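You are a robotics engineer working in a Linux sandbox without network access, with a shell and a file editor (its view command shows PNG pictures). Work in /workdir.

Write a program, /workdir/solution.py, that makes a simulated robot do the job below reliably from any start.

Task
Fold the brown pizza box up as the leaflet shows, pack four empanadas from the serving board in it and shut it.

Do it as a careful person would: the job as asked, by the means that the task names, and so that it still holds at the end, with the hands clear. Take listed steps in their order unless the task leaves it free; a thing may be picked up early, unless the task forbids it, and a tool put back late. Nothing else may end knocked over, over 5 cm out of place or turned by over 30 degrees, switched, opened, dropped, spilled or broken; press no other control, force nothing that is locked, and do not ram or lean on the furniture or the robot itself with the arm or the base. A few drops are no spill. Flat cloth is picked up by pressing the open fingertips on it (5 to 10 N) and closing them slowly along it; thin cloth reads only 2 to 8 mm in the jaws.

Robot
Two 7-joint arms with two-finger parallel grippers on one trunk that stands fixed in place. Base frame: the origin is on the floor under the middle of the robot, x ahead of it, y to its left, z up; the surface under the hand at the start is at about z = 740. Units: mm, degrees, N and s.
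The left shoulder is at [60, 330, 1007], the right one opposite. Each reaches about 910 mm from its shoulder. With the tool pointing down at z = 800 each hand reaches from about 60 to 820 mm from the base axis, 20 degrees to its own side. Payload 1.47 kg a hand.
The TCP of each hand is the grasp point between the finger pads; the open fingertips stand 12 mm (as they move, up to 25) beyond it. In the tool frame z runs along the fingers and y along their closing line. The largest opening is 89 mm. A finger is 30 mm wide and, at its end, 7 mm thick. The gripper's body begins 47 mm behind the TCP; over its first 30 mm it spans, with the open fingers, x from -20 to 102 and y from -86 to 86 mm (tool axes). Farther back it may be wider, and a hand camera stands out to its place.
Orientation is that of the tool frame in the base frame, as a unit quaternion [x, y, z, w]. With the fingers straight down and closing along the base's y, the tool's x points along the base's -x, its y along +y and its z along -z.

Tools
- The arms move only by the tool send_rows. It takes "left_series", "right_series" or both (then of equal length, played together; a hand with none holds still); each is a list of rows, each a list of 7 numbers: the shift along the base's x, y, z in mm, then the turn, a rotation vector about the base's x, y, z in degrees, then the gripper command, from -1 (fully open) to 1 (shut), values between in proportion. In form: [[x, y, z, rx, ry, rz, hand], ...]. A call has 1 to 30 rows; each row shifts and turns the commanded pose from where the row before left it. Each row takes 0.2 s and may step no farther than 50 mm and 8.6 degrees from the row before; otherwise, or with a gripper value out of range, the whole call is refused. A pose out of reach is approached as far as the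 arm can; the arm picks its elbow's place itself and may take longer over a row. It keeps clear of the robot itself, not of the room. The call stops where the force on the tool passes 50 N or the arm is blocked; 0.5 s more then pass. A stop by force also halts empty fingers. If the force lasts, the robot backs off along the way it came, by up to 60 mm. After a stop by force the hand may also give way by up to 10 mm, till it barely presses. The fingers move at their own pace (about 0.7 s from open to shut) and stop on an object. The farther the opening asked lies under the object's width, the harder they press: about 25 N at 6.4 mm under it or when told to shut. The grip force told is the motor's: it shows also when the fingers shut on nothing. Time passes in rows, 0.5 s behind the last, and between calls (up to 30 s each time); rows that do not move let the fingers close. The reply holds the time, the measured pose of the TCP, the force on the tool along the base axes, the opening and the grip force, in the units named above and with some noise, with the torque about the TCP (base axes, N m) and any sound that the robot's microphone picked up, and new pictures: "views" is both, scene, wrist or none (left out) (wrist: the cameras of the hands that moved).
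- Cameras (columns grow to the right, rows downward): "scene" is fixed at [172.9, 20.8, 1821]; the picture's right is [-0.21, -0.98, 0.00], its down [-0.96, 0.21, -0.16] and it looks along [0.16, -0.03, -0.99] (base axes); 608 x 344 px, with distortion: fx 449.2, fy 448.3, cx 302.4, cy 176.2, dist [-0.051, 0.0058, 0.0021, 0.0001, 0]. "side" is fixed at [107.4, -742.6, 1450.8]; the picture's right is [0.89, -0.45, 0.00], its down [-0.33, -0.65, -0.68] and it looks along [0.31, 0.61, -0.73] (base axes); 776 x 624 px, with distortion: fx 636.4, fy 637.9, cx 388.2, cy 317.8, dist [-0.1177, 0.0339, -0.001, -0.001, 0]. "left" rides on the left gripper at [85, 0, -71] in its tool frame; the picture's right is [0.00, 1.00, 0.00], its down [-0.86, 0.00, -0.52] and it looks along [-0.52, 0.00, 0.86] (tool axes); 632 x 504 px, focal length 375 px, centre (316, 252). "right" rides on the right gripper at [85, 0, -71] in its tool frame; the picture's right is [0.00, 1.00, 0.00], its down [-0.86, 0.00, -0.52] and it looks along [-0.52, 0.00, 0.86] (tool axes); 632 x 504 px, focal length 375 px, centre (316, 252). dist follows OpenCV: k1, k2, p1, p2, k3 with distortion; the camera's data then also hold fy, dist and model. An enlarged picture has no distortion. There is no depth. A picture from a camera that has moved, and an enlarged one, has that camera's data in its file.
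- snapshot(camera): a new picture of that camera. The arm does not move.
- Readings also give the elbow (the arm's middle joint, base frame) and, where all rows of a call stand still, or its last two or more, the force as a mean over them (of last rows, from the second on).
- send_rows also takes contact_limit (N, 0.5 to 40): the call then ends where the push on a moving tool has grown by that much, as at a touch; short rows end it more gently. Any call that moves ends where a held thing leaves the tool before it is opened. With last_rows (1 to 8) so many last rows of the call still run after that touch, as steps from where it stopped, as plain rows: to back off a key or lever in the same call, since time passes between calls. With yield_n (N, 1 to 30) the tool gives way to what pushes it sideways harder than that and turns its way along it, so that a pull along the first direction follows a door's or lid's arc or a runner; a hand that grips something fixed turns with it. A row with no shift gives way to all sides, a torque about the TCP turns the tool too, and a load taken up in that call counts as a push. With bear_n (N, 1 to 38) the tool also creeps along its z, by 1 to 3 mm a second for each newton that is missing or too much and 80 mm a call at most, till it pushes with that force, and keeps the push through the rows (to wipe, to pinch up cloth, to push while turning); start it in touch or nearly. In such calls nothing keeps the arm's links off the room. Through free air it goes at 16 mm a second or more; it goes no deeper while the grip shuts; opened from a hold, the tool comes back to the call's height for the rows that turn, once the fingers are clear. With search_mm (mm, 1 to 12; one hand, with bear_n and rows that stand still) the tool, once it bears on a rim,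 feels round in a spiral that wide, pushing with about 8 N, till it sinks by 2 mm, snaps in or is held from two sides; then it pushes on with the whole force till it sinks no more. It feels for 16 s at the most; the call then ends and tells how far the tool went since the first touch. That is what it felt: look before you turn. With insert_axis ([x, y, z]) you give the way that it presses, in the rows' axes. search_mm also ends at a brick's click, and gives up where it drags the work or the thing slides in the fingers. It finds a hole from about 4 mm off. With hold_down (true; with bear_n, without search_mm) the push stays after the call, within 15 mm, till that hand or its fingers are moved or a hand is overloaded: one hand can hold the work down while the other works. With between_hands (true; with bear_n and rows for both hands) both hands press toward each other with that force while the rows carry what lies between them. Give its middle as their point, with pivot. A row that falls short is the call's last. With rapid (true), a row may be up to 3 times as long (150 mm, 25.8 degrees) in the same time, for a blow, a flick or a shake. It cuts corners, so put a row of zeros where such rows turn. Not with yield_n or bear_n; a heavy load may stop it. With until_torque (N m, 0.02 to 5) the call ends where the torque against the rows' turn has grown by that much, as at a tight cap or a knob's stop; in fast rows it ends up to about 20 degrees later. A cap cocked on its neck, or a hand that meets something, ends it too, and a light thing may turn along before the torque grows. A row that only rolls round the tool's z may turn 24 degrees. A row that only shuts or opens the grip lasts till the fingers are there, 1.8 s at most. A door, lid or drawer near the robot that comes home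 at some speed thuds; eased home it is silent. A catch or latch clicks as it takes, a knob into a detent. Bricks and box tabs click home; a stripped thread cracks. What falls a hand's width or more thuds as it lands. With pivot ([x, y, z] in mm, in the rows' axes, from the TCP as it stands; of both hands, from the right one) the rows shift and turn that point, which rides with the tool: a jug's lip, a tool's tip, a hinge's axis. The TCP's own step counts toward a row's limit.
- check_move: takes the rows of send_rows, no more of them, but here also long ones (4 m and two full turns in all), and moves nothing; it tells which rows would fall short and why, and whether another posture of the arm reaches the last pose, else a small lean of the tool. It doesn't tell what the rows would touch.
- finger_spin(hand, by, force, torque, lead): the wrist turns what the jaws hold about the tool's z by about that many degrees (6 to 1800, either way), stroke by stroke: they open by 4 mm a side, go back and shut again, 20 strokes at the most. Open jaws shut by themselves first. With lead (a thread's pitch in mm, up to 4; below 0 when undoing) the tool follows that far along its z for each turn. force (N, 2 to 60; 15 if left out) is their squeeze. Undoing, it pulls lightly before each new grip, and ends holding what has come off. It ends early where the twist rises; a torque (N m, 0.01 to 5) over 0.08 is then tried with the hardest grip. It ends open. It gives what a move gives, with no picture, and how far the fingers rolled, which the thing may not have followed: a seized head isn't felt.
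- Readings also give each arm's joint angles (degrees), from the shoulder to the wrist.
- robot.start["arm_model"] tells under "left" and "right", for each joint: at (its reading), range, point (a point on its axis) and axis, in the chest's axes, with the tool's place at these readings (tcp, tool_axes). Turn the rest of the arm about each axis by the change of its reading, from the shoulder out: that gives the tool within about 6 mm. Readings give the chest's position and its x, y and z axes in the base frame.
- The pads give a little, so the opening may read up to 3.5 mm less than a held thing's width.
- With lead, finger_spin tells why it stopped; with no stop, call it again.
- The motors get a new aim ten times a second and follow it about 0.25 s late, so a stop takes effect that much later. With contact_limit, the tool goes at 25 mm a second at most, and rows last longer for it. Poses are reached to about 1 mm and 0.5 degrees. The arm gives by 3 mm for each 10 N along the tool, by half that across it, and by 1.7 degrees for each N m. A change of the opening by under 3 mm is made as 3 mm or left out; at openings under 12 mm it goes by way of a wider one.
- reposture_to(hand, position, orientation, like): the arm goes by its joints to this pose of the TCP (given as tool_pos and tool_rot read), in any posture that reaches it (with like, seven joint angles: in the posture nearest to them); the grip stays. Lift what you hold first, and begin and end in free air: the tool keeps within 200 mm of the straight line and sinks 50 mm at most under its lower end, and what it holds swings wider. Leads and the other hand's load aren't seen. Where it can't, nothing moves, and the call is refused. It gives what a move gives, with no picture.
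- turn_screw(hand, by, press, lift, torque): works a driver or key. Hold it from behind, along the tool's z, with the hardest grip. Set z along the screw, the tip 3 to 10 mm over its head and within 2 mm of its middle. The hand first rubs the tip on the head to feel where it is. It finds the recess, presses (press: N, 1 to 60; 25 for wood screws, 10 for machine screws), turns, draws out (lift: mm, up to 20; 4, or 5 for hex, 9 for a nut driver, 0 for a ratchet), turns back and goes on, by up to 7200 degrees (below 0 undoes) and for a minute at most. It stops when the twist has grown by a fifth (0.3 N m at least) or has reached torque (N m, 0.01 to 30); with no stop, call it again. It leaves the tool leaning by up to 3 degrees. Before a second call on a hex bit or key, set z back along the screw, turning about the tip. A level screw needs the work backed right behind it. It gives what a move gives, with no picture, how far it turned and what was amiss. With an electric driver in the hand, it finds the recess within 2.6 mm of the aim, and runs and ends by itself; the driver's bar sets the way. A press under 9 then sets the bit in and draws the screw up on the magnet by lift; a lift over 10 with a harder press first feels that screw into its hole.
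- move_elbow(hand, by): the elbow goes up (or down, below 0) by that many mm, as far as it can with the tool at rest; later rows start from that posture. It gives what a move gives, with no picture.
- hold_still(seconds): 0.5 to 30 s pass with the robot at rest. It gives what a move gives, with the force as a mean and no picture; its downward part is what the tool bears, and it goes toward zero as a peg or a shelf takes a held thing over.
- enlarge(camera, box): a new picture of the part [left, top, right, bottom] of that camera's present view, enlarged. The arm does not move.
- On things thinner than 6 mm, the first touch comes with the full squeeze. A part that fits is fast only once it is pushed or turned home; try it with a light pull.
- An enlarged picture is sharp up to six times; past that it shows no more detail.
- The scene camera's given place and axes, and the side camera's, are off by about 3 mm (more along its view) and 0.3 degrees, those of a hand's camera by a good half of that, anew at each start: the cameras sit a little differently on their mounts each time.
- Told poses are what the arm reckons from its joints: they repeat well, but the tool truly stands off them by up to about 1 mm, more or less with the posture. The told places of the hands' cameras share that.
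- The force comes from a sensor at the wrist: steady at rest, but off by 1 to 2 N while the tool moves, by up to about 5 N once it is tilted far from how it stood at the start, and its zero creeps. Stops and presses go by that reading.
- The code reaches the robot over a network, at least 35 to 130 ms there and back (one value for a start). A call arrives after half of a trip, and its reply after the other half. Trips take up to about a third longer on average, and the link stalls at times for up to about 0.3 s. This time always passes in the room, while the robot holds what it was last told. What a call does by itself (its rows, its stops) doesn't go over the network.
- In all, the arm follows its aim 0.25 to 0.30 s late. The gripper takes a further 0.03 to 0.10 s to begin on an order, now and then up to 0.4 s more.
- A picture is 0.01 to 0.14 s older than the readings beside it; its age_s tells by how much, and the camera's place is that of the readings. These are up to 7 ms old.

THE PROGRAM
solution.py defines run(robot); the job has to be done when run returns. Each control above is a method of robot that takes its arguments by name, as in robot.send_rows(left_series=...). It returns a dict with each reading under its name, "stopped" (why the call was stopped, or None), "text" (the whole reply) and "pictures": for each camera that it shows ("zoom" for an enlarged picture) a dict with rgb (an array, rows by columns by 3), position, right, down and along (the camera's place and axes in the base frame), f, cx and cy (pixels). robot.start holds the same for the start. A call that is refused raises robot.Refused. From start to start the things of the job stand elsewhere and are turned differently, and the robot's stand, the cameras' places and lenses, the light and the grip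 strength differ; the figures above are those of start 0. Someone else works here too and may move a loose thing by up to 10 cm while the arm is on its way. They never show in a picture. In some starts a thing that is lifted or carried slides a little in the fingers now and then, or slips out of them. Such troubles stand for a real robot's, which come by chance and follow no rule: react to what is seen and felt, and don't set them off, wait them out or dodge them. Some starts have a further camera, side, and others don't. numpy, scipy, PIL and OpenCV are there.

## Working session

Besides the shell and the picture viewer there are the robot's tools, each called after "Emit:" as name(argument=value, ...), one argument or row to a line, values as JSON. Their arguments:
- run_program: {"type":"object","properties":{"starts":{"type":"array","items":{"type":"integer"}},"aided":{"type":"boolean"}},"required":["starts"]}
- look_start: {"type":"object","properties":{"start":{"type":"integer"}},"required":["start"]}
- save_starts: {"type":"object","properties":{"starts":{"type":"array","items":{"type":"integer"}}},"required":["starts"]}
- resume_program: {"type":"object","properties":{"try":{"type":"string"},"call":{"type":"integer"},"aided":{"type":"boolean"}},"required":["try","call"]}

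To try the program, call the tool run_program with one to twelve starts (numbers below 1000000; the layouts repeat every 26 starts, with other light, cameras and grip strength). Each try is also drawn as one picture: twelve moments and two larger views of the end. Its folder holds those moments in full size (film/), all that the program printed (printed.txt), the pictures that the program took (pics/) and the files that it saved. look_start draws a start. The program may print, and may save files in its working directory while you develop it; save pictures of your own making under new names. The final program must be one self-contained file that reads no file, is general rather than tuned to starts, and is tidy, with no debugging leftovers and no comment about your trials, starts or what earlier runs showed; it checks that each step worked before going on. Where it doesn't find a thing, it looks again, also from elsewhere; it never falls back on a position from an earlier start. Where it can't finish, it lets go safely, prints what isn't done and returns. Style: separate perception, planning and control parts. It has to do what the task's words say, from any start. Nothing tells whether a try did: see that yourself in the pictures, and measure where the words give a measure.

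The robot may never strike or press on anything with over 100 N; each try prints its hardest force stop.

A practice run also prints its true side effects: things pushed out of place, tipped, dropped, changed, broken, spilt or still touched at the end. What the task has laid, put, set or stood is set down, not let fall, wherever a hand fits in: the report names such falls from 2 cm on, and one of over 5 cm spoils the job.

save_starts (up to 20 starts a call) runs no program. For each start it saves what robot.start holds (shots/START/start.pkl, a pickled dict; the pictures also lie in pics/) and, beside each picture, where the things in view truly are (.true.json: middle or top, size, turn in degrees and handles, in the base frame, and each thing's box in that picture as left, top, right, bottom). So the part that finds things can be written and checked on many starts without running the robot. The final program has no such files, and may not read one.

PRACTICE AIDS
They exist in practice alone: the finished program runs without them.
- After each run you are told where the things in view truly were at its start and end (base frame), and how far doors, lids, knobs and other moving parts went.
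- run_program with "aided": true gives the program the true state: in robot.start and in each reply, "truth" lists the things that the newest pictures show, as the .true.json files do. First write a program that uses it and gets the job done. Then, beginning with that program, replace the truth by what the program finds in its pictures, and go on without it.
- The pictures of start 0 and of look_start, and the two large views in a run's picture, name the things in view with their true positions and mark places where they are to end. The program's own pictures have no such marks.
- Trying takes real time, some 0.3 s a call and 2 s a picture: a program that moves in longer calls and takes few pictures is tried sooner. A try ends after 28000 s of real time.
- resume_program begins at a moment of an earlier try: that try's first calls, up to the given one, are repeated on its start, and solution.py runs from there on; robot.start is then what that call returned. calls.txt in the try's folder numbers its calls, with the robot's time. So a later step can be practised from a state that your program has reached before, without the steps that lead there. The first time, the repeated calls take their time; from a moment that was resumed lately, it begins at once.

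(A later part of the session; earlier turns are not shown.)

```bash
cd /workdir && cat src/p2_plan.py src/p3_ctrl.py
```

```text
# ----------------------------------------------------------------------------------------------
# Planning
# ----------------------------------------------------------------------------------------------

OPEN = 88.9
FINGER_HALF = 15.0


class Pose(NamedTuple):
    """A hand's TCP, orientation and opening, and the least number of rows to get there."""
    position: np.ndarray
    rotation: np.ndarray
    opening: float = 0.0
    rows: int = 1

    def slow(self, rows):
        return self._replace(rows=rows)

    def opened(self, opening):
        return self._replace(opening=opening)

    def moved(self, shift):
        return self._replace(position=self.position + shift, rows=1)

    def on(self, box):
        """This box-frame pose in the base frame."""
        return self._replace(position=box.to_base(self.position), rotation=box.axes @ self.rotation)


def tip_length(opening):
    """How far the fingertips stand beyond the TCP; the fingers swing on 55 mm links."""
    return math.sqrt(55 ** 2 - (opening / 2 - 9) ** 2) - 29.9


def tool_axes(x, z):
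    return np.array([x, np.cross(z, x), z]).T


def heading(azimuth):
    return np.array([cos(azimuth), sin(azimuth), 0.0])


def tool_down(azimuth, lean=0.0):
    """Fingers down with the camera toward azimuth, and the hand leaning that way by lean."""
    return turned(heading(azimuth + 90), lean) @ tool_axes(heading(azimuth), -W)


def tips_at(point, rotation, opening=0.0, lead=0.0):
    """Pose with the fingertips at point; with lead, their edge that faces away from the camera."""
    return Pose(np.asarray(point, float) - rotation @ [-lead, 0, tip_length(opening)], rotation, opening)


def presser(u, v, azimuth, lean=0.0, opening=OPEN, w=CARD):
    """Pose in which the fingertips just touch the card."""
    return tips_at((u, v, w + 14 * abs(sin(lean))), tool_down(azimuth, lean), opening)


def side_holder(side):
    return presser(-side * 62, -15, 180 if side == NEAR else 0)


BACK_EAR_HOLDER = presser(0, -60, 270, 12)
FRONT_HOLDER = presser(0, 68, 90, 15)
LID_HOLDER = presser(0, -22, 270, 12)


def side_pusher(side, out, w):
    """Shut fingers with their narrow side out mm outside a side wall's crease."""
    return tips_at((side * (SIDE_U + out), 10, w), tool_down(0 if side == NEAR else 180, -2), lead=FINGER_HALF)


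def ear_pusher(side, end, angle, radius=46, w=8):
    azimuth = 90 if end == BACK else 30 if side == NEAR else 150
    point = side * (SIDE_U - radius * sin(angle)), end * (EAR_V + radius * cos(angle)), w
    return tips_at(point, tool_down(azimuth))


def front_pusher(out, w):
    return tips_at((0, -WALL_V - out, w), tool_down(270, -2), lead=FINGER_HALF)


def front_jaws(inner, w, outer=None):
    """Jaws across the front wall, with their pads at these distances outside its crease."""
    outer = inner if outer is None else outer
    return tips_at((15, -WALL_V - (inner + outer) / 2, w), tool_down(180), outer - inner)


def top_crease(wall):
    """How far out and up the crease along the top of the front wall lies."""
    return 48 * cos(wall), CARD / 2 + 48 * sin(wall)


def top_folder(wall, lean, opening, push=0.0):
    """Jaws astride the front panels: one fingertip inside the front wall, the other pad behind the inner wall."""
    tip = -WALL_V * V + CARD / 2 * W + 38 * slope(180 - wall) + (CARD / 2 - push) * slope(90 - wall)
    return tips_at(tip + 15 * U + opening / 2 * slope(180 - lean), tool_axes(-U, -slope(90 - lean)), opening)


def top_catcher(wall, lean, opening=50.0):
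    """Jaws leaning away from the box, with the lower fingertip on the front wall's outer face."""
    tip = -WALL_V * V + CARD / 2 * W + 38 * slope(180 - wall) - CARD / 2 * slope(90 - wall)
    return tips_at(tip + 15 * U + opening / 2 * slope(lean), tool_axes(-U, -slope(90 + lean)), opening)


def top_roller(wall, top):
    """Shut fingers that touch the inner wall's outer face near its end."""
    out, w = top_crease(wall)
    angle = wall + top
    over = max(0.0, -cos(angle))
    radius = 38 + 5 * over ** 2
    out += max(radius * cos(angle), 52 * cos(angle)) + 8.5 - 1.5 * over
    return front_jaws(out, w + radius * sin(angle) + 1.5 * over)


def lid_pusher(out, w):
    return tips_at((0, LID_V + out, w), tool_down(90, -2), lead=FINGER_HALF)


def slope(angle):
    return np.array([0, cos(angle), sin(angle)])


def lid_frame(wall, lid):
    """The lid's crease, the direction along the lid, and the direction out of its inner face."""
    crease = WALL_V * V + CARD / 2 * W + (LID_V - WALL_V) * slope(wall)
    return crease, slope(wall + lid), slope(wall + lid + 90)


def flap_crease(wall, lid):
    crease, along, _ = lid_frame(wall, lid)
    return crease + (FLAP_V - LID_V) * along


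def flap_jaws(wall, lid, flap, depth, opening=0.0, elevation=None):
    """Jaws reaching depth mm over the end of the lid's flap, in line with it unless told otherwise."""
    way = slope(wall + lid + flap)
    rotation = tool_axes(-U, -way if elevation is None else -slope(elevation))
    return tips_at(flap_crease(wall, lid) + (FLAP_LENGTH - depth) * way, rotation, opening)


def wing_jaws(wall, lid, side, angle, along_lid, opening=0.0):
    """Jaws on a wing that is folded by angle, coming along the lid and leaning out to clear the flap."""
    crease, along, inward = lid_frame(wall, lid)
    way = side * cos(angle) * U + sin(angle) * inward
    rotation = tool_axes(sin(14) * along - cos(14) * way, -cos(14) * along - sin(14) * way)
    return tips_at(crease + side * WING_U * U + along_lid * along + 30 * way, rotation, opening)


def wing_squeezer(wall, lid, side, out, along_lid=112, rear=-9, front=26):
    """Jaws astride the lid's edge, out mm outside a wing's crease, with their pads behind and before it."""
    crease, along, inward = lid_frame(wall, lid)
    rotation = tool_axes(cos(14) * side * U - sin(14) * along, -cos(14) * along - sin(14) * side * U)
    point = crease + side * (WING_U + out) * U + along_lid * along + (rear + front) / 2 * inward
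    return tips_at(point, rotation, front - rear)


SLOTS = ((-54, -23), (54, -23), (-54, 39), (54, 39))


def lid_closer(wall, lid, radius, sink=0.0, lean=15):
    """A fingertip behind the lid: at the flap's crease while the lid is low, then radius mm up the lid."""
    crease, along, inward = lid_frame(wall, lid)
    if wall + lid < 75:
        point = flap_crease(wall, lid) - CARD / 2 * inward - 25 * slope(75)
    else:
        point = crease + radius * along + (sink - CARD / 2) * inward
    return tips_at(point + 25 * U, tool_down(90, lean), lead=FINGER_HALF)


def flap_guide(v, w):
    return tips_at((-25, v, w), tool_down(270, 12), lead=FINGER_HALF)


def lookout(hand, x):
    """Base-frame pose from which a hand's camera overlooks its half of the table."""
    if hand == "left":
        return Pose(np.array([x, 170, 1185.0]), tool_down(90, -18), OPEN)
    return Pose(np.array([x, -330, 1185.0]), tool_down(270, -15), OPEN)


CALIBRATION_POSES = {
    "right": [tips_at((u, v, w), tool_down(azimuth), OPEN)
              for u, v, w, azimuth in ((0, 255, 170, 90), (-105, 110, 200, 180), (0, -110, 170, 270))],
    "left": [tips_at((u, v, w), tool_down(azimuth), OPEN)
             for u, v, w, azimuth in ((0, -120, 170, 270), (-95, -80, 200, 180), (0, -50, 190, 90))],
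}


def side_station(side):
    return [("left", side_holder(side)), *(("right", side_pusher(side, *p)) for p in ((57, 0), (55, 130), (-55, 11)))]


def ear_station(hand, end):
    return [(hand, ear_pusher(side, end, *p)) for side in (NEAR, FAR) for p in ((-78, 58), (-78, 58, 110), (0,), (140,))]


def lid_station():
    wall, lid = 32, 17
    poses = [flap_jaws(0, 14, 0, -40, 30, 35), flap_jaws(92, 10, -14, 22), flap_jaws(20, 2, 104, 24)]
    for side in (NEAR, FAR):
        poses += [wing_jaws(wall, lid, side, 0, 180, 40), wing_jaws(wall, lid, side, 132, 121),
                  wing_squeezer(wall, lid, side, 48, 180), wing_squeezer(wall, lid, side, 48)]
    return [("left", LID_HOLDER), *(("right", pose) for pose in poses)]


STATIONS = {
    "far side": side_station(FAR),
    "near side": side_station(NEAR),
    "back ears": [("left", BACK_EAR_HOLDER), *ear_station("right", BACK)],
    "front": [("right", FRONT_HOLDER), *ear_station("left", FRONT), ("left", front_pusher(107, 0))],
    "lid": [("right", lid_pusher(200, 0)), *lid_station()],
    "packing": [("left", tips_at((u, v, w), tool_down(180), 54)) for u, v in SLOTS for w in (7, 100)],
    "closing": [("right", lid_closer(26, 17, 0)), ("right", lid_closer(91, 76, 70)), ("left", flap_guide(-150, 130))],
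}


def hand_points(pose):
    """Points that outline the fingers, the gripper's body, the camera and the wrist."""
    finger, body = pose.opening / 2 + 7, 62 + 0.27 * pose.opening
    points = [(x, s * y, z) for s in (-1, 1) for x, y, z in (
        (-FINGER_HALF, finger, tip_length(pose.opening)), (FINGER_HALF, finger, tip_length(pose.opening)),
        (0, body, -50), (104, 25, -55), (-65, 20, -100), (0, 55, -247))]
    return pose.position + np.array(points) @ pose.rotation.T


class Arm:
    """An arm's kinematics, from the model that the robot gives."""

    def __init__(self, start, hand):
        model, chest = start["arm_model"][hand], np.array(start["chest axes"]).T
        self.at = np.array(model["at"], float)
        self.low, self.high = np.array(model["range"], float).T
        self.points = np.array(model["point"]) @ chest.T + start["chest position"]
        self.axes = np.array([unit(chest @ axis) for axis in model["axis"]])
        self.tcp = chest @ model["tcp"] + start["chest position"]
        self.tool = chest @ np.array(model["tool_axes"]).T
        self.shoulder = self.points[1]

    def forward(self, joints):
        """The TCP, the tool's axes and the Jacobian at these joint angles."""
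        rot, shift, points, axes = np.eye(3), np.zeros(3), [], []
        for point, axis, angle in zip(self.points, self.axes, joints - self.at):
            points.append(rot @ point + shift)
            axes.append(rot @ axis)
            turn = turned(axis, angle)
            rot, shift = rot @ turn, shift + rot @ (point - turn @ point)
        tcp = rot @ self.tcp + shift
        return tcp, rot @ self.tool, np.vstack([np.cross(axes, tcp - points).T, np.transpose(axes)])

    def inverse(self, pose):
        """Joint angles with the elbow straight up that reach a pose, or None."""
        way = pose.position - 200 * pose.rotation[:, 2] - self.shoulder
        joints = np.array([math.degrees(math.atan2(way[1], way[0])) * self.axes[0, 2], 17, 0, 109, 0, 52, 0])
        camera = self.forward(joints)[1].T @ pose.rotation[:, 0]
        joints[6] = math.degrees(math.atan2(camera[1], camera[0])) * np.sign(self.axes[6] @ self.tool[:, 2])
        free, weight = [0, 1, 3, 4, 5, 6], np.array([1 / 300] * 3 + [1] * 3)
        for _ in range(60):
            tcp, rotation, jacobian = self.forward(joints)
            error = weight * np.r_[pose.position - tcp, np.radians(to_rotvec(pose.rotation @ rotation.T))]
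            if np.abs(error).max() < 2e-3:
                joints[6] = wrap(joints[6])
                return joints
            jacobian = weight[:, None] * jacobian[:, free]
            step = np.degrees(jacobian.T @ np.linalg.solve(jacobian @ jacobian.T + 1e-3 * np.eye(6), error))
            joints[free] += step * min(1, 28 / np.abs(step).max())
        return None

    def reach_margin(self, tcp, tool_z):
        """How far the wrist is inside the shell that it can reach, for arrays of poses."""
        way = tcp - 247 * tool_z - self.shoulder
        length = np.linalg.norm(way, axis=-1)
        across = np.sqrt(np.maximum(0, 1 - ((way * tool_z).sum(-1) / length) ** 2))
        stretch = length - 76 * across
        return np.minimum(622 - stretch, stretch - 150)


class Placer:
    """Chooses where the box should lie, so that both hands reach it and touch nothing else."""

    YAW, YAW_RANGE, ENOUGH = 188, 16, 12

    def __init__(self, arms, room):
        self.arms, self.room = arms, room

    @staticmethod
    def spread_out(places, points, shift=1):
        """Box-frame points (or, without shift, directions) at each of the places (x, y, yaw)."""
        c, s = (f(np.radians(places[:, 2:])) for f in (np.cos, np.sin))
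        u, v, w = np.atleast_2d(points).T
        return np.stack([shift * places[:, :1] + c * u - s * v, shift * places[:, 1:2] + s * u + c * v,
                         shift * TABLE_Z + w + 0 * c], -1)

    def robot_clearance(self, points):
        return np.minimum.reduce([np.linalg.norm(points[..., :2] - arm.shoulder[:2], axis=-1) - 85
                                  for arm in self.arms.values()])

    def reach(self, places, poses):
        return np.minimum.reduce([self.arms[hand].reach_margin(
            self.spread_out(places, pose.position), self.spread_out(places, pose.rotation[:, 2], 0))[:, 0]
            for hand, pose in poses])

    def margin(self, places, poses):
        """The least room, in mm, that these hand poses leave with the box at each place."""
        points = self.spread_out(places, np.concatenate([hand_points(pose) for _, pose in poses]))
        corners = self.spread_out(places, [(u, v, 0) for u in (-SIDE_U, SIDE_U) for v in (-WALL_V, WALL_V)])
        return np.minimum.reduce([
            self.reach(places, poses), self.room.clearance(points).min(1) - 12,
            self.robot_clearance(points).min(1) - 30, self.room.read(self.room.inset, corners).min(1),
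            3 * (self.YAW_RANGE - np.abs(wrap(places[:, 2] - self.YAW)))])

    def box_clearance(self, places, box):
        points = self.spread_out(places, box.to_local(box.place(RIM_PANEL, RIM)[::6]))
        return np.minimum(self.room.clearance(points), self.robot_clearance(points)).min(1)

    def choose(self, box, station, movers):
        """A better place for the work at this station, or None if the box may stay where it is."""
        here = np.array([[box["x"], box["y"], self.YAW + wrap(box["yaw"] - self.YAW)]])
        now = self.margin(here, STATIONS[station])[0]
        if now >= 0:
            return None
        places = np.mgrid[290:620:10, -330:40:10, 172:205:4].reshape(3, -1).T.astype(float)
        places = places[self.reach(places, movers) > -5]
        margin = self.margin(places, STATIONS[station])
        places, margin = places[margin > now + 5], margin[margin > now + 5]
        score = np.minimum(margin, self.ENOUGH) - 0.01 * np.linalg.norm((places - here) * [1, 1, 3], axis=1)
        names = list(STATIONS)
        for rank, later in enumerate(names[names.index(station) + 1:]):
            score += 0.25 * 0.6 ** rank * np.clip(self.margin(places, STATIONS[later]), -30, self.ENOUGH)
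        tight = self.box_clearance(here, box)[0]
        for share in np.linspace(1, 0.125, 8):
            free = self.box_clearance(here + share * (places - here), box) >= min(12, tight - 2 + 14 * share)
            places, score = places[free], score[free]
        if not len(places):
            return None
        return box.changed(dict(zip(("x", "y", "yaw"), places[np.argmax(score)])))


def outward(arm, point):
    """Azimuth from an arm's shoulder to a point; a camera turned that way has the wrist mid-range."""
    return math.degrees(math.atan2(point[1] - arm.shoulder[1], point[0] - arm.shoulder[0]))


def grasp_azimuth(arm, room, empanada):
    """Which way the camera should face to take an empanada across its width."""
    middle = outward(arm, empanada.foot)

    def merit(azimuth):
        points = hand_points(tips_at(empanada.foot, tool_down(azimuth), 62))
        twist = abs(azimuth - middle)
        return min(room.leaflet_clearance(points).min(), 20) - 0.02 * twist - 3 * max(0, twist - 150)

    return max((middle + wrap(empanada.yaw + flip - middle) for flip in (0, 180)), key=merit)


# ----------------------------------------------------------------------------------------------
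# Control
# ----------------------------------------------------------------------------------------------

class Rig:
    """Moves the hands through base-frame poses and keeps track of what they were last told.

    offsets holds by how much each arm's own reckoning of its place is off.
    """

    ROWS_PER_CALL = 30
    GIVE, SIDEWAYS_GIVE = 0.5, 0.17

    def __init__(self, robot):
        self.robot, self.reply = robot, robot.start
        self.arms = {hand: Arm(robot.start, hand) for hand in HANDS}
        self.offsets = {hand: np.zeros(3) for hand in HANDS}
        self.told = {hand: self.measured(hand) for hand in HANDS}
        self.zero = {hand: np.zeros(3) for hand in HANDS}
        self.holding = {}
        self.clicks = 0

    def measured(self, hand):
        return Pose(np.array(self.reply[hand + "_tool_pos"], float) - self.offsets[hand],
                    Rotation.from_quat(self.reply[hand + "_tool_rot"]).as_matrix(), self.opening(hand))

    def opening(self, hand):
        return float(self.reply[hand + "_opening"])

    def grip_force(self, hand):
        return float(self.reply[hand + "_gripper_force"])

    def force(self, hand):
        return np.array(self.reply[hand + "_ft_force"], float) - self.zero[hand]

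    def tare(self, hand):
        self.zero[hand] = np.array(self.reply[hand + "_ft_force"], float)

    def tip_height(self, hand):
        pose = self.measured(hand)
        return pose.position[2] + pose.rotation[2, 2] * tip_length(pose.opening) - TABLE_Z

    def sync(self, hand):
        self.told[hand] = self.measured(hand).opened(self.told[hand].opening)

    @staticmethod
    def interpolate(start, way, step):
        """One pose for each row that it takes to follow the way."""
        poses = []
        for goal in way:
            shift, turn = goal.position - start.position, to_rotvec(goal.rotation @ start.rotation.T)
            count = max(goal.rows, math.ceil(np.linalg.norm(shift) / step), math.ceil(np.linalg.norm(turn) / 8))
            poses += [Pose(start.position + share * shift, from_rotvec(share * turn) @ start.rotation,
                           start.opening + share * (goal.opening - start.opening))
                      for share in np.arange(1, count + 1) / count]
            start = goal
        return poses

    @staticmethod
    def row(start, goal):
        return [*map(float, goal.position - start.position), *map(float, to_rotvec(goal.rotation @ start.rotation.T)),
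                float(np.clip(1 - 2 * goal.opening / OPEN, -1, 1))]

    def move(self, step=40, carrying=False, **ways):
        """Lead hands (left=, right=) through lists of poses; further arguments go to send_rows.

        Returns True if a contact_limit ended the move. Raises Failed if anything else stops it.
        """
        plans = {hand: self.interpolate(self.told[hand], ways.pop(hand), step) for hand in HANDS if hand in ways}
        while any(plans.values()):
            count = min(self.ROWS_PER_CALL, max(map(len, plans.values())))
            batch = {hand: (plan + [(plan or [self.told[hand]])[-1]] * count)[:count] for hand, plan in plans.items()}
            self.reply = self.robot.send_rows(**ways, **{
                hand + "_series": list(map(self.row, [self.told[hand]] + poses, poses))
                for hand, poses in batch.items()})
            self.clicks += sum(heard.count("click") for heard in re.findall("heard:.*", self.reply["text"]))
            stop = self.reply["stopped"] or ("out of reach" if "out of reach" in self.reply["text"] else None)
            if not stop:
                self.told.update({hand: poses[-1] for hand, poses in batch.items()})
                plans = {hand: plan[count:] for hand, plan in plans.items()}
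                continue
            row = re.search(r"row (\d+)", stop)
            done = min(int(row.group(1)), count) if row else count
            for hand, poses in batch.items():
                self.told[hand] = self.measured(hand).opened(poses[done - 1].opening)
            if "contact_limit" in ways and "as much as was asked" in stop:
                return True
            if carrying or "held thing left" not in stop:
                raise Failed("a move was cut short: " + stop)
            plans = {hand: self.interpolate(self.told[hand], plan[done:] or batch[hand][-1:], 1.2 * step)
                     for hand, plan in plans.items()}
        return False

    def travel(self, hand, pose):
        """Go through free air by the joints, which also brings the elbow back up."""
        joints = self.arms[hand].inverse(pose)
        if joints is None:
            raise Failed(f"the {hand} hand can't reach {np.round(pose.position)}")
        if abs(pose.opening - self.told[hand].opening) > 1:
            self.move(**{hand: [self.told[hand].opened(pose.opening).slow(1)]})
        try:
            self.reply = self.robot.reposture_to(
                hand=hand, position=(pose.position + self.offsets[hand]).tolist(), like=joints.tolist(),
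                orientation=Rotation.from_matrix(pose.rotation).as_quat().tolist())
        except self.robot.Refused as refusal:
            raise Failed(f"the {hand} arm has no way there: {refusal}")
        self.sync(hand)
        if self.reply["stopped"]:
            raise Failed("a move was cut short: " + self.reply["stopped"])
        self.tare(hand)

    def pressed(self, hand, pose, force):
        """What to command so that a hand, which gives under load, presses straight down at pose."""
        inward = unit((self.arms[hand].shoulder - pose.position) * [1, 1, 0])
        return pose.moved(force * (self.SIDEWAYS_GIVE * inward - self.GIVE * W))

    def hold(self, hand, pose, force, pull):
        """Press down at pose, from just above it, and keep pressing while the other hand works.

        pull is a sideways force with which the hand leans against the other hand's coming push.
        """
        self.holding[hand] = pose
        self.move(**{hand: [pose.moved(-W).slow(4), self.pressed(hand, pose, force).slow(5)]})
        shift = 0.8 * self.GIVE * (self.force(hand) + pull) * [1, 1, 0]
        braced = self.told[hand].moved(shift)
        self.move(**{hand: [braced.slow(3), braced.slow(4)]}, bear_n=float(force), hold_down=True)
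        if self.force(hand)[2] < 0.6 * force:
            raise Failed(f"the {hand} hand finds nothing to press on")

    def release(self, hand):
        pose = self.holding.pop(hand, None)
        if pose:
            self.move(**{hand: [pose.moved(2 * W).slow(3), pose.moved(130 * W)]})
            self.sync(hand)
```

```bash
cd /workdir && sed -n 1,320p src/p4_job.py
```

```text
class Step(NamedTuple):
    """A step of the job: where it is done, how, which creases it moves, and what it must achieve."""
    name: str
    station: str
    act: object
    creases: tuple
    done: object


class Job:
    """The steps of the job, each checked and, if need be, repeated."""

    TRIES = 4
    HOLD_FORCE, BRACE_FORCE, SLIDE_FORCE = 30, 5, 12
    SLIP_ALLOWANCE = 1.25
    LOCKED_FRONT = {"front wall": 89.5, "wall top": 90, "inner wall": 90, "near side": 89.4, "far side": 89.4,
                    "near front ear": 88, "far front ear": 88}

    def __init__(self, robot):
        self.rig = Rig(robot)
        self.eyes = Eyes(robot, self.rig.offsets)
        self.box = self.room = self.holder = None
        self.locked = ()
        self.views = []

    def steps(self):
        def folded(name, station, act, creases, least, also=()):
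            return Step(name, station, act, (*creases, *also), lambda: all(self.box[c] > least for c in creases))

        def ears(end):
            return [ear_name(side, end) for side in (NEAR, FAR)]

        return [
            *(folded(f"folding the {side_name(side)} up", side_name(side), partial(self.fold_side, side),
                     [side_name(side)], 72, [ear_name(side, FRONT), ear_name(side, BACK)]) for side in (FAR, NEAR)),
            folded("folding the back ears in", "back ears", partial(self.fold_ears, BACK), ears(BACK), 75),
            folded("folding the front ears in", "front", partial(self.fold_ears, FRONT), ears(FRONT), 75),
            Step("folding and locking the front wall", "front", self.fold_front, ("front wall", "wall top"),
                 lambda: bool(self.locked)),
            folded("raising the back wall", "lid", self.raise_back_wall, ["back wall"], 18, ["lid"]),
            *(folded(f"folding the lid's {wing_name(side)}", "lid", partial(self.fold_wing, side),
                     [wing_name(side)], 82) for side in (FAR, NEAR)),
            folded("folding the lid's flap", "lid", self.fold_flap, ["flap"], 35, ["back wall", "lid"]),
            Step("packing four empanadas", "packing", self.pack, (), lambda: len(self.sort_empanadas()[0]) == 4),
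            Step("shutting the box", "closing", self.shut, ("lid",), lambda: self.box["lid"] > 82),
        ]

    def run(self):
        steps = self.steps()
        while steps and self.carry_out(steps[0]):
            steps.pop(0)
        self.let_go()
        print("Not done: " + "; ".join(step.name for step in steps) if steps else "The box is packed and shut.")

    def carry_out(self, step):
        fresh = self.room is not None
        for _ in range(self.TRIES):
            try:
                if not fresh:
                    self.survey(step.creases if self.box else ())
                    if step.done():
                        return True
                self.place(step.station)
                step.act()
                self.survey(step.creases)
                if step.done():
                    return True
                raise Failed("the pictures don't show it done")
            except Failed as trouble:
                print(f"Trouble with {step.name}: {trouble}")
                self.let_go()
                fresh = False
        return False

    def let_go(self):
        """Free both hands and draw them back from the box."""
        rig = self.rig
        for hand in sorted(HANDS, key=lambda hand: hand in rig.holding):
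            try:
                rig.release(hand)
                if rig.tip_height(hand) < 230:
                    rig.sync(hand)
                    pose = rig.told[hand].opened(min(OPEN, rig.opening(hand) + 14))
                    back = pose.moved(-70 * pose.rotation[:, 2])
                    rig.move(**{hand: [pose.slow(3), back, back.moved(70 * W)]}, step=20)
            except Failed as trouble:
                print(f"Trouble drawing the {hand} hand back: {trouble}")
        self.holder = None

    # Looking

    def survey(self, unsure=()):
        """Overlook the table with each free hand, and find the box and what stands round it."""
        hands = [hand for hand in HANDS if hand not in self.rig.holding]
        x = float(np.clip(self.box["x"] + 20, 400, 500)) if self.box else 470.0
        for shift in (0, -70, 50):
            for hand in hands:
                self.rig.travel(hand, lookout(hand, x + shift))
            self.views = [self.eyes.look(hand, overview=True) for hand in hands]
            fit = self.box and track_box(self.views, self.box, self.locked, unsure)
            if not (fit and fit.sure()):
                extra = [self.eyes.look("scene")] if shift else []
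                found = find_box(self.views + extra, self.box or Box({"x": x, "y": 0, "yaw": 180})).box
                fit = track_box(self.views, found, self.locked, unsure)
            if fit.sure():
                self.box = fit.box
                if len(hands) == len(HANDS):
                    self.room = Room(self.views, self.box)
                return
        raise Failed("the box can't be made out")

    def look(self, hand, unsure=()):
        """Measure the box again from where a hand stands, just before it touches."""
        view = self.eyes.look(hand)
        fit = track_box([view], self.box, self.locked, unsure)
        if fit.contradicted():
            raise Failed("the box isn't as expected")
        moved = np.linalg.norm(fit.box.origin - self.box.origin) + 2 * abs(wrap(fit.box["yaw"] - self.box["yaw"]))
        self.box = fit.box
        if moved > 25:
            raise Failed("the box has moved")
        return view

    def calibrate(self):
        """Learn how the hand cameras sit, and how the arms disagree, by looking at the blank from all round."""
        fits = {}
        for hand, poses in CALIBRATION_POSES.items():
            home, views = self.rig.told[hand], []
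            for pose in poses:
                self.travel(hand, pose)
                views.append(self.look(hand))
            self.rig.travel(hand, home)
            views.append(self.look(hand))
            fits[hand] = Fit(views, self.box, {"x": 5, "y": 5, "yaw": 2})
            if fits[hand].support() < 0.85:
                raise Failed("the pictures of the blank disagree")
        offset = fits["left"].box.origin - fits["right"].box.origin
        if np.linalg.norm(offset) > 7:
            raise Failed("the blank has moved")
        self.rig.offsets.update(left=offset / 2, right=-offset / 2)
        self.eyes.mounts = {hand: fits[hand].mounts[hand] for hand in HANDS}

    def expect(self, angles):
        self.box = self.box.changed(angles)

    # Moving in the box frame

    def move(self, **arguments):
        return self.rig.move(**{name: [pose.on(self.box) for pose in value] if name in HANDS else value
                                for name, value in arguments.items()})

    def travel(self, hand, pose):
        self.rig.travel(hand, pose.on(self.box))

    def force(self, hand):
        return self.rig.force(hand) @ self.box.axes

    def approach(self, hand, pose):
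        """Bring a hand to just above pose, looking on the way and feeling for walls in the way."""
        self.travel(hand, pose.moved(190 * W))
        self.look(hand)
        self.move(**{hand: [pose.moved(70 * W)]})
        if self.move(**{hand: [pose.moved(4 * W)]}, step=5, contact_limit=5):
            raise Failed(f"the {hand} hand met something on its way down")

    def hold(self, hand, pose, against=np.zeros(3)):
        """Hold the base down with one hand, braced against a push, unless it is held there already."""
        if self.holder is not pose:
            self.unhold()
            self.approach(hand, pose)
            self.rig.hold(hand, pose.on(self.box), self.HOLD_FORCE, -self.BRACE_FORCE * self.box.axes @ against)
            self.holder = pose

    def unhold(self):
        """End any hold, and look round with both hands."""
        if self.rig.holding:
            for hand in HANDS:
                self.rig.release(hand)
            self.holder = None
            self.survey()

    # Sliding the box to where the hands can work on it

    def place(self, station):
        if any(pose is self.holder for _, pose in STATIONS[station]):
            return
        self.unhold()
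        for _ in range(4):
            if self.locked:
                movers = [("left", front_jaws(-18.5, 25, 11.5))]
            else:
                flat = self.box["front wall"] + self.box["wall top"] + self.box["inner wall"] < 10
                movers = [("left", presser(0, -135 if flat else -30, 270, 6, 0)), ("right", presser(0, 200, 90, 0, 0))]
            goal = Placer(self.rig.arms, self.room).choose(self.box, station, movers)
            if goal is None:
                break
            self.slide(dict(movers), goal)
            self.survey()
        if not self.eyes.mounts:
            self.calibrate()

    def slide(self, movers, goal):
        """Slide the box to goal: a tray by its front wall, a blank under a fingertip of each hand."""
        for hand, pose in movers.items():
            self.approach(hand, pose)
        start = self.box
        change = {"x": goal["x"] - start["x"], "y": goal["y"] - start["y"], "yaw": wrap(goal["yaw"] - start["yaw"])}
        count = math.ceil((math.hypot(change["x"], change["y"]) + 3.5 * abs(change["yaw"])) / 10) + 1
        boxes = [start.changed({name: start[name] + share * change[name] for name in change})
                 for share in np.linspace(0, 1 if self.locked else self.SLIP_ALLOWANCE, count + 1)]

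        if self.locked:
            pose = movers["left"]
            self.rig.move(left=[pose.on(start).slow(5), pose.opened(0).on(start).slow(5),
                                *(pose.opened(0).on(box) for box in boxes)])
        else:
            ways = {hand: [self.rig.pressed(hand, pose.on(box), self.SLIDE_FORCE) for box in boxes]
                    for hand, pose in movers.items()}
            self.rig.move(**{hand: [way[0].slow(6)] for hand, way in ways.items()})
            self.rig.move(**{hand: [way[0].slow(4), *way] for hand, way in ways.items()}, bear_n=self.SLIDE_FORCE)
        self.box = goal
        self.rig.move(**{hand: [pose.moved(2 * W).on(boxes[-1]).slow(5), pose.moved(130 * W).on(boxes[-1])]
                         for hand, pose in movers.items()})

    # Folding

    def lift_edge(self, hand, pusher, out, crease, length, push, top):
        """Lift a flat panel by pressing the fingers' narrow side on its cut edge and swinging it up.

        pusher(distance, w) is the pose at that distance from the crease, in the direction out.
        """
        for _ in range(4):
            self.travel(hand, pusher(length + 7, 130))
            self.look(hand, [crease])
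            start = max(0.0, self.box[crease])
            edge = length * cos(start)
            self.move(**{hand: [pusher(length + 7, 4)]})
            if start > 35:
                return
            self.rig.tare(hand)
            away = unit((self.rig.told[hand].position - self.rig.arms[hand].shoulder) * [1, 1, 0])
            rise = -0.2 * (self.box.axes @ out) @ away
            pose = pusher(edge - push / 3, -0.8 + rise * push * 2 / 3)
            self.move(**{hand: [pusher(length + 7, -0.4).slow(5), pusher(edge + 1, -0.8).slow(4), pose.slow(4)]})
            for _ in range(4):
                force = self.force(hand)
                if force @ out > push - 1.5 and force[2] < 5:
                    break
                more = np.clip(push - force @ out, 0, 8)
                pose = pose.moved(-out * self.rig.GIVE * more + W * (rise * more + 0.4 * (force[2] - 2)))
                self.move(**{hand: [pose]}, step=2)
            self.move(**{hand: [pose.moved(out * (length * cos(a) - edge) + W * (length * (sin(a) - sin(start)) + 0.5))
                                for a in np.arange(start + 4, top + 1, 4)]})
            if self.force(hand) @ out > 2:
                return
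            self.move(**{hand: [pusher(length + 7, length * sin(top)), pusher(length + 7, 130)]})
        raise Failed(f"the {crease} slips off the fingers")

    def fold_side(self, side):
        """Lift a side and press it right over, so that it springs back to about upright."""
        pusher = partial(side_pusher, side)
        self.hold("left", side_holder(side), against=-side * U)
        self.lift_edge("right", pusher, side * U, side_name(side), SIDE_HEIGHT, push=15, top=52)
        way = [pusher(*p) for p in ((13, 36), (-10, 36), (-46, 36), (-51, 26), (-54, 16), (-55, 11))]
        self.expect({side_name(side): 82, ear_name(side, FRONT): -30, ear_name(side, BACK): -30})
        self.move(right=way, step=5)
        pose = way[-1]
        for _ in range(4):
            if self.rig.tip_height("right") < 18.6 or self.force("right")[2] > 33:
                break
            pose = pose.moved([-side * 0.5, 0, -4])
            self.move(right=[pose], step=2)
        self.move(right=[pusher(-48, 36), pusher(-15, 38), pusher(0, 38).slow(4), pusher(14, 38).slow(6),
                         pusher(25, 45)], step=8)
        self.move(right=[pusher(35, 150)])
        self.rig.release("left")
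        self.holder = None

    def fold_ears(self, end):
        """Sweep both ears at one end well past square, so that they stay about square."""
        hand, holder = ("right", ("left", BACK_EAR_HOLDER)) if end == BACK else ("left", ("right", FRONT_HOLDER, V))
        self.hold(*holder)
        for side in (NEAR, FAR):
            name, pusher = ear_name(side, end), partial(ear_pusher, side, end)
            if self.box[name] > 75:
                continue
            self.travel(hand, pusher(-78, 58, 150))
            self.look(hand, [name])
            self.expect({name: 86})
            self.move(**{hand: [pusher(-78, 58), *map(pusher, np.linspace(-65, 148, 19))]})
            self.move(**{hand: [*map(pusher, np.linspace(138, 35, 10)), pusher(35, 46, 150)]})

    def fold_front(self):
        """Raise the front wall, roll the inner wall over the ears and press its tabs into their slots."""
        self.hold("right", FRONT_HOLDER, against=V)
        if self.rolled() < 30:
            self.crease_wall_top()
        self.travel("left", front_jaws(70, 170))
        self.look("left", ["front wall", "wall top"])
        if self.rolled() < 30:
            raise Failed("the front wall's top hasn't creased")
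        if self.rolled() < 80:
            self.roll_inner_wall()
        elif self.rolled() < 150:
            self.catch_inner_wall()
        else:
            self.move(left=[front_jaws(-33, 90, 15), front_jaws(-33, 31, 15)], step=10)
        self.move(left=[front_jaws(-26, 22, 3), front_jaws(-16, 16, 2)], step=4)
        for u in (0, 45, -70, 0):
            self.lock_front(u)
            if self.rig.clicks >= 2:
                self.locked = tuple(self.LOCKED_FRONT)
                self.move(left=[front_jaws(-4, 150)])
                return
            self.move(left=[front_jaws(-30, 70, 8), front_jaws(-30, 22, 6)], step=10)
        raise Failed("the tabs don't click into their slots")

    def rolled(self):
        return self.box["wall top"] + self.box["inner wall"]
```

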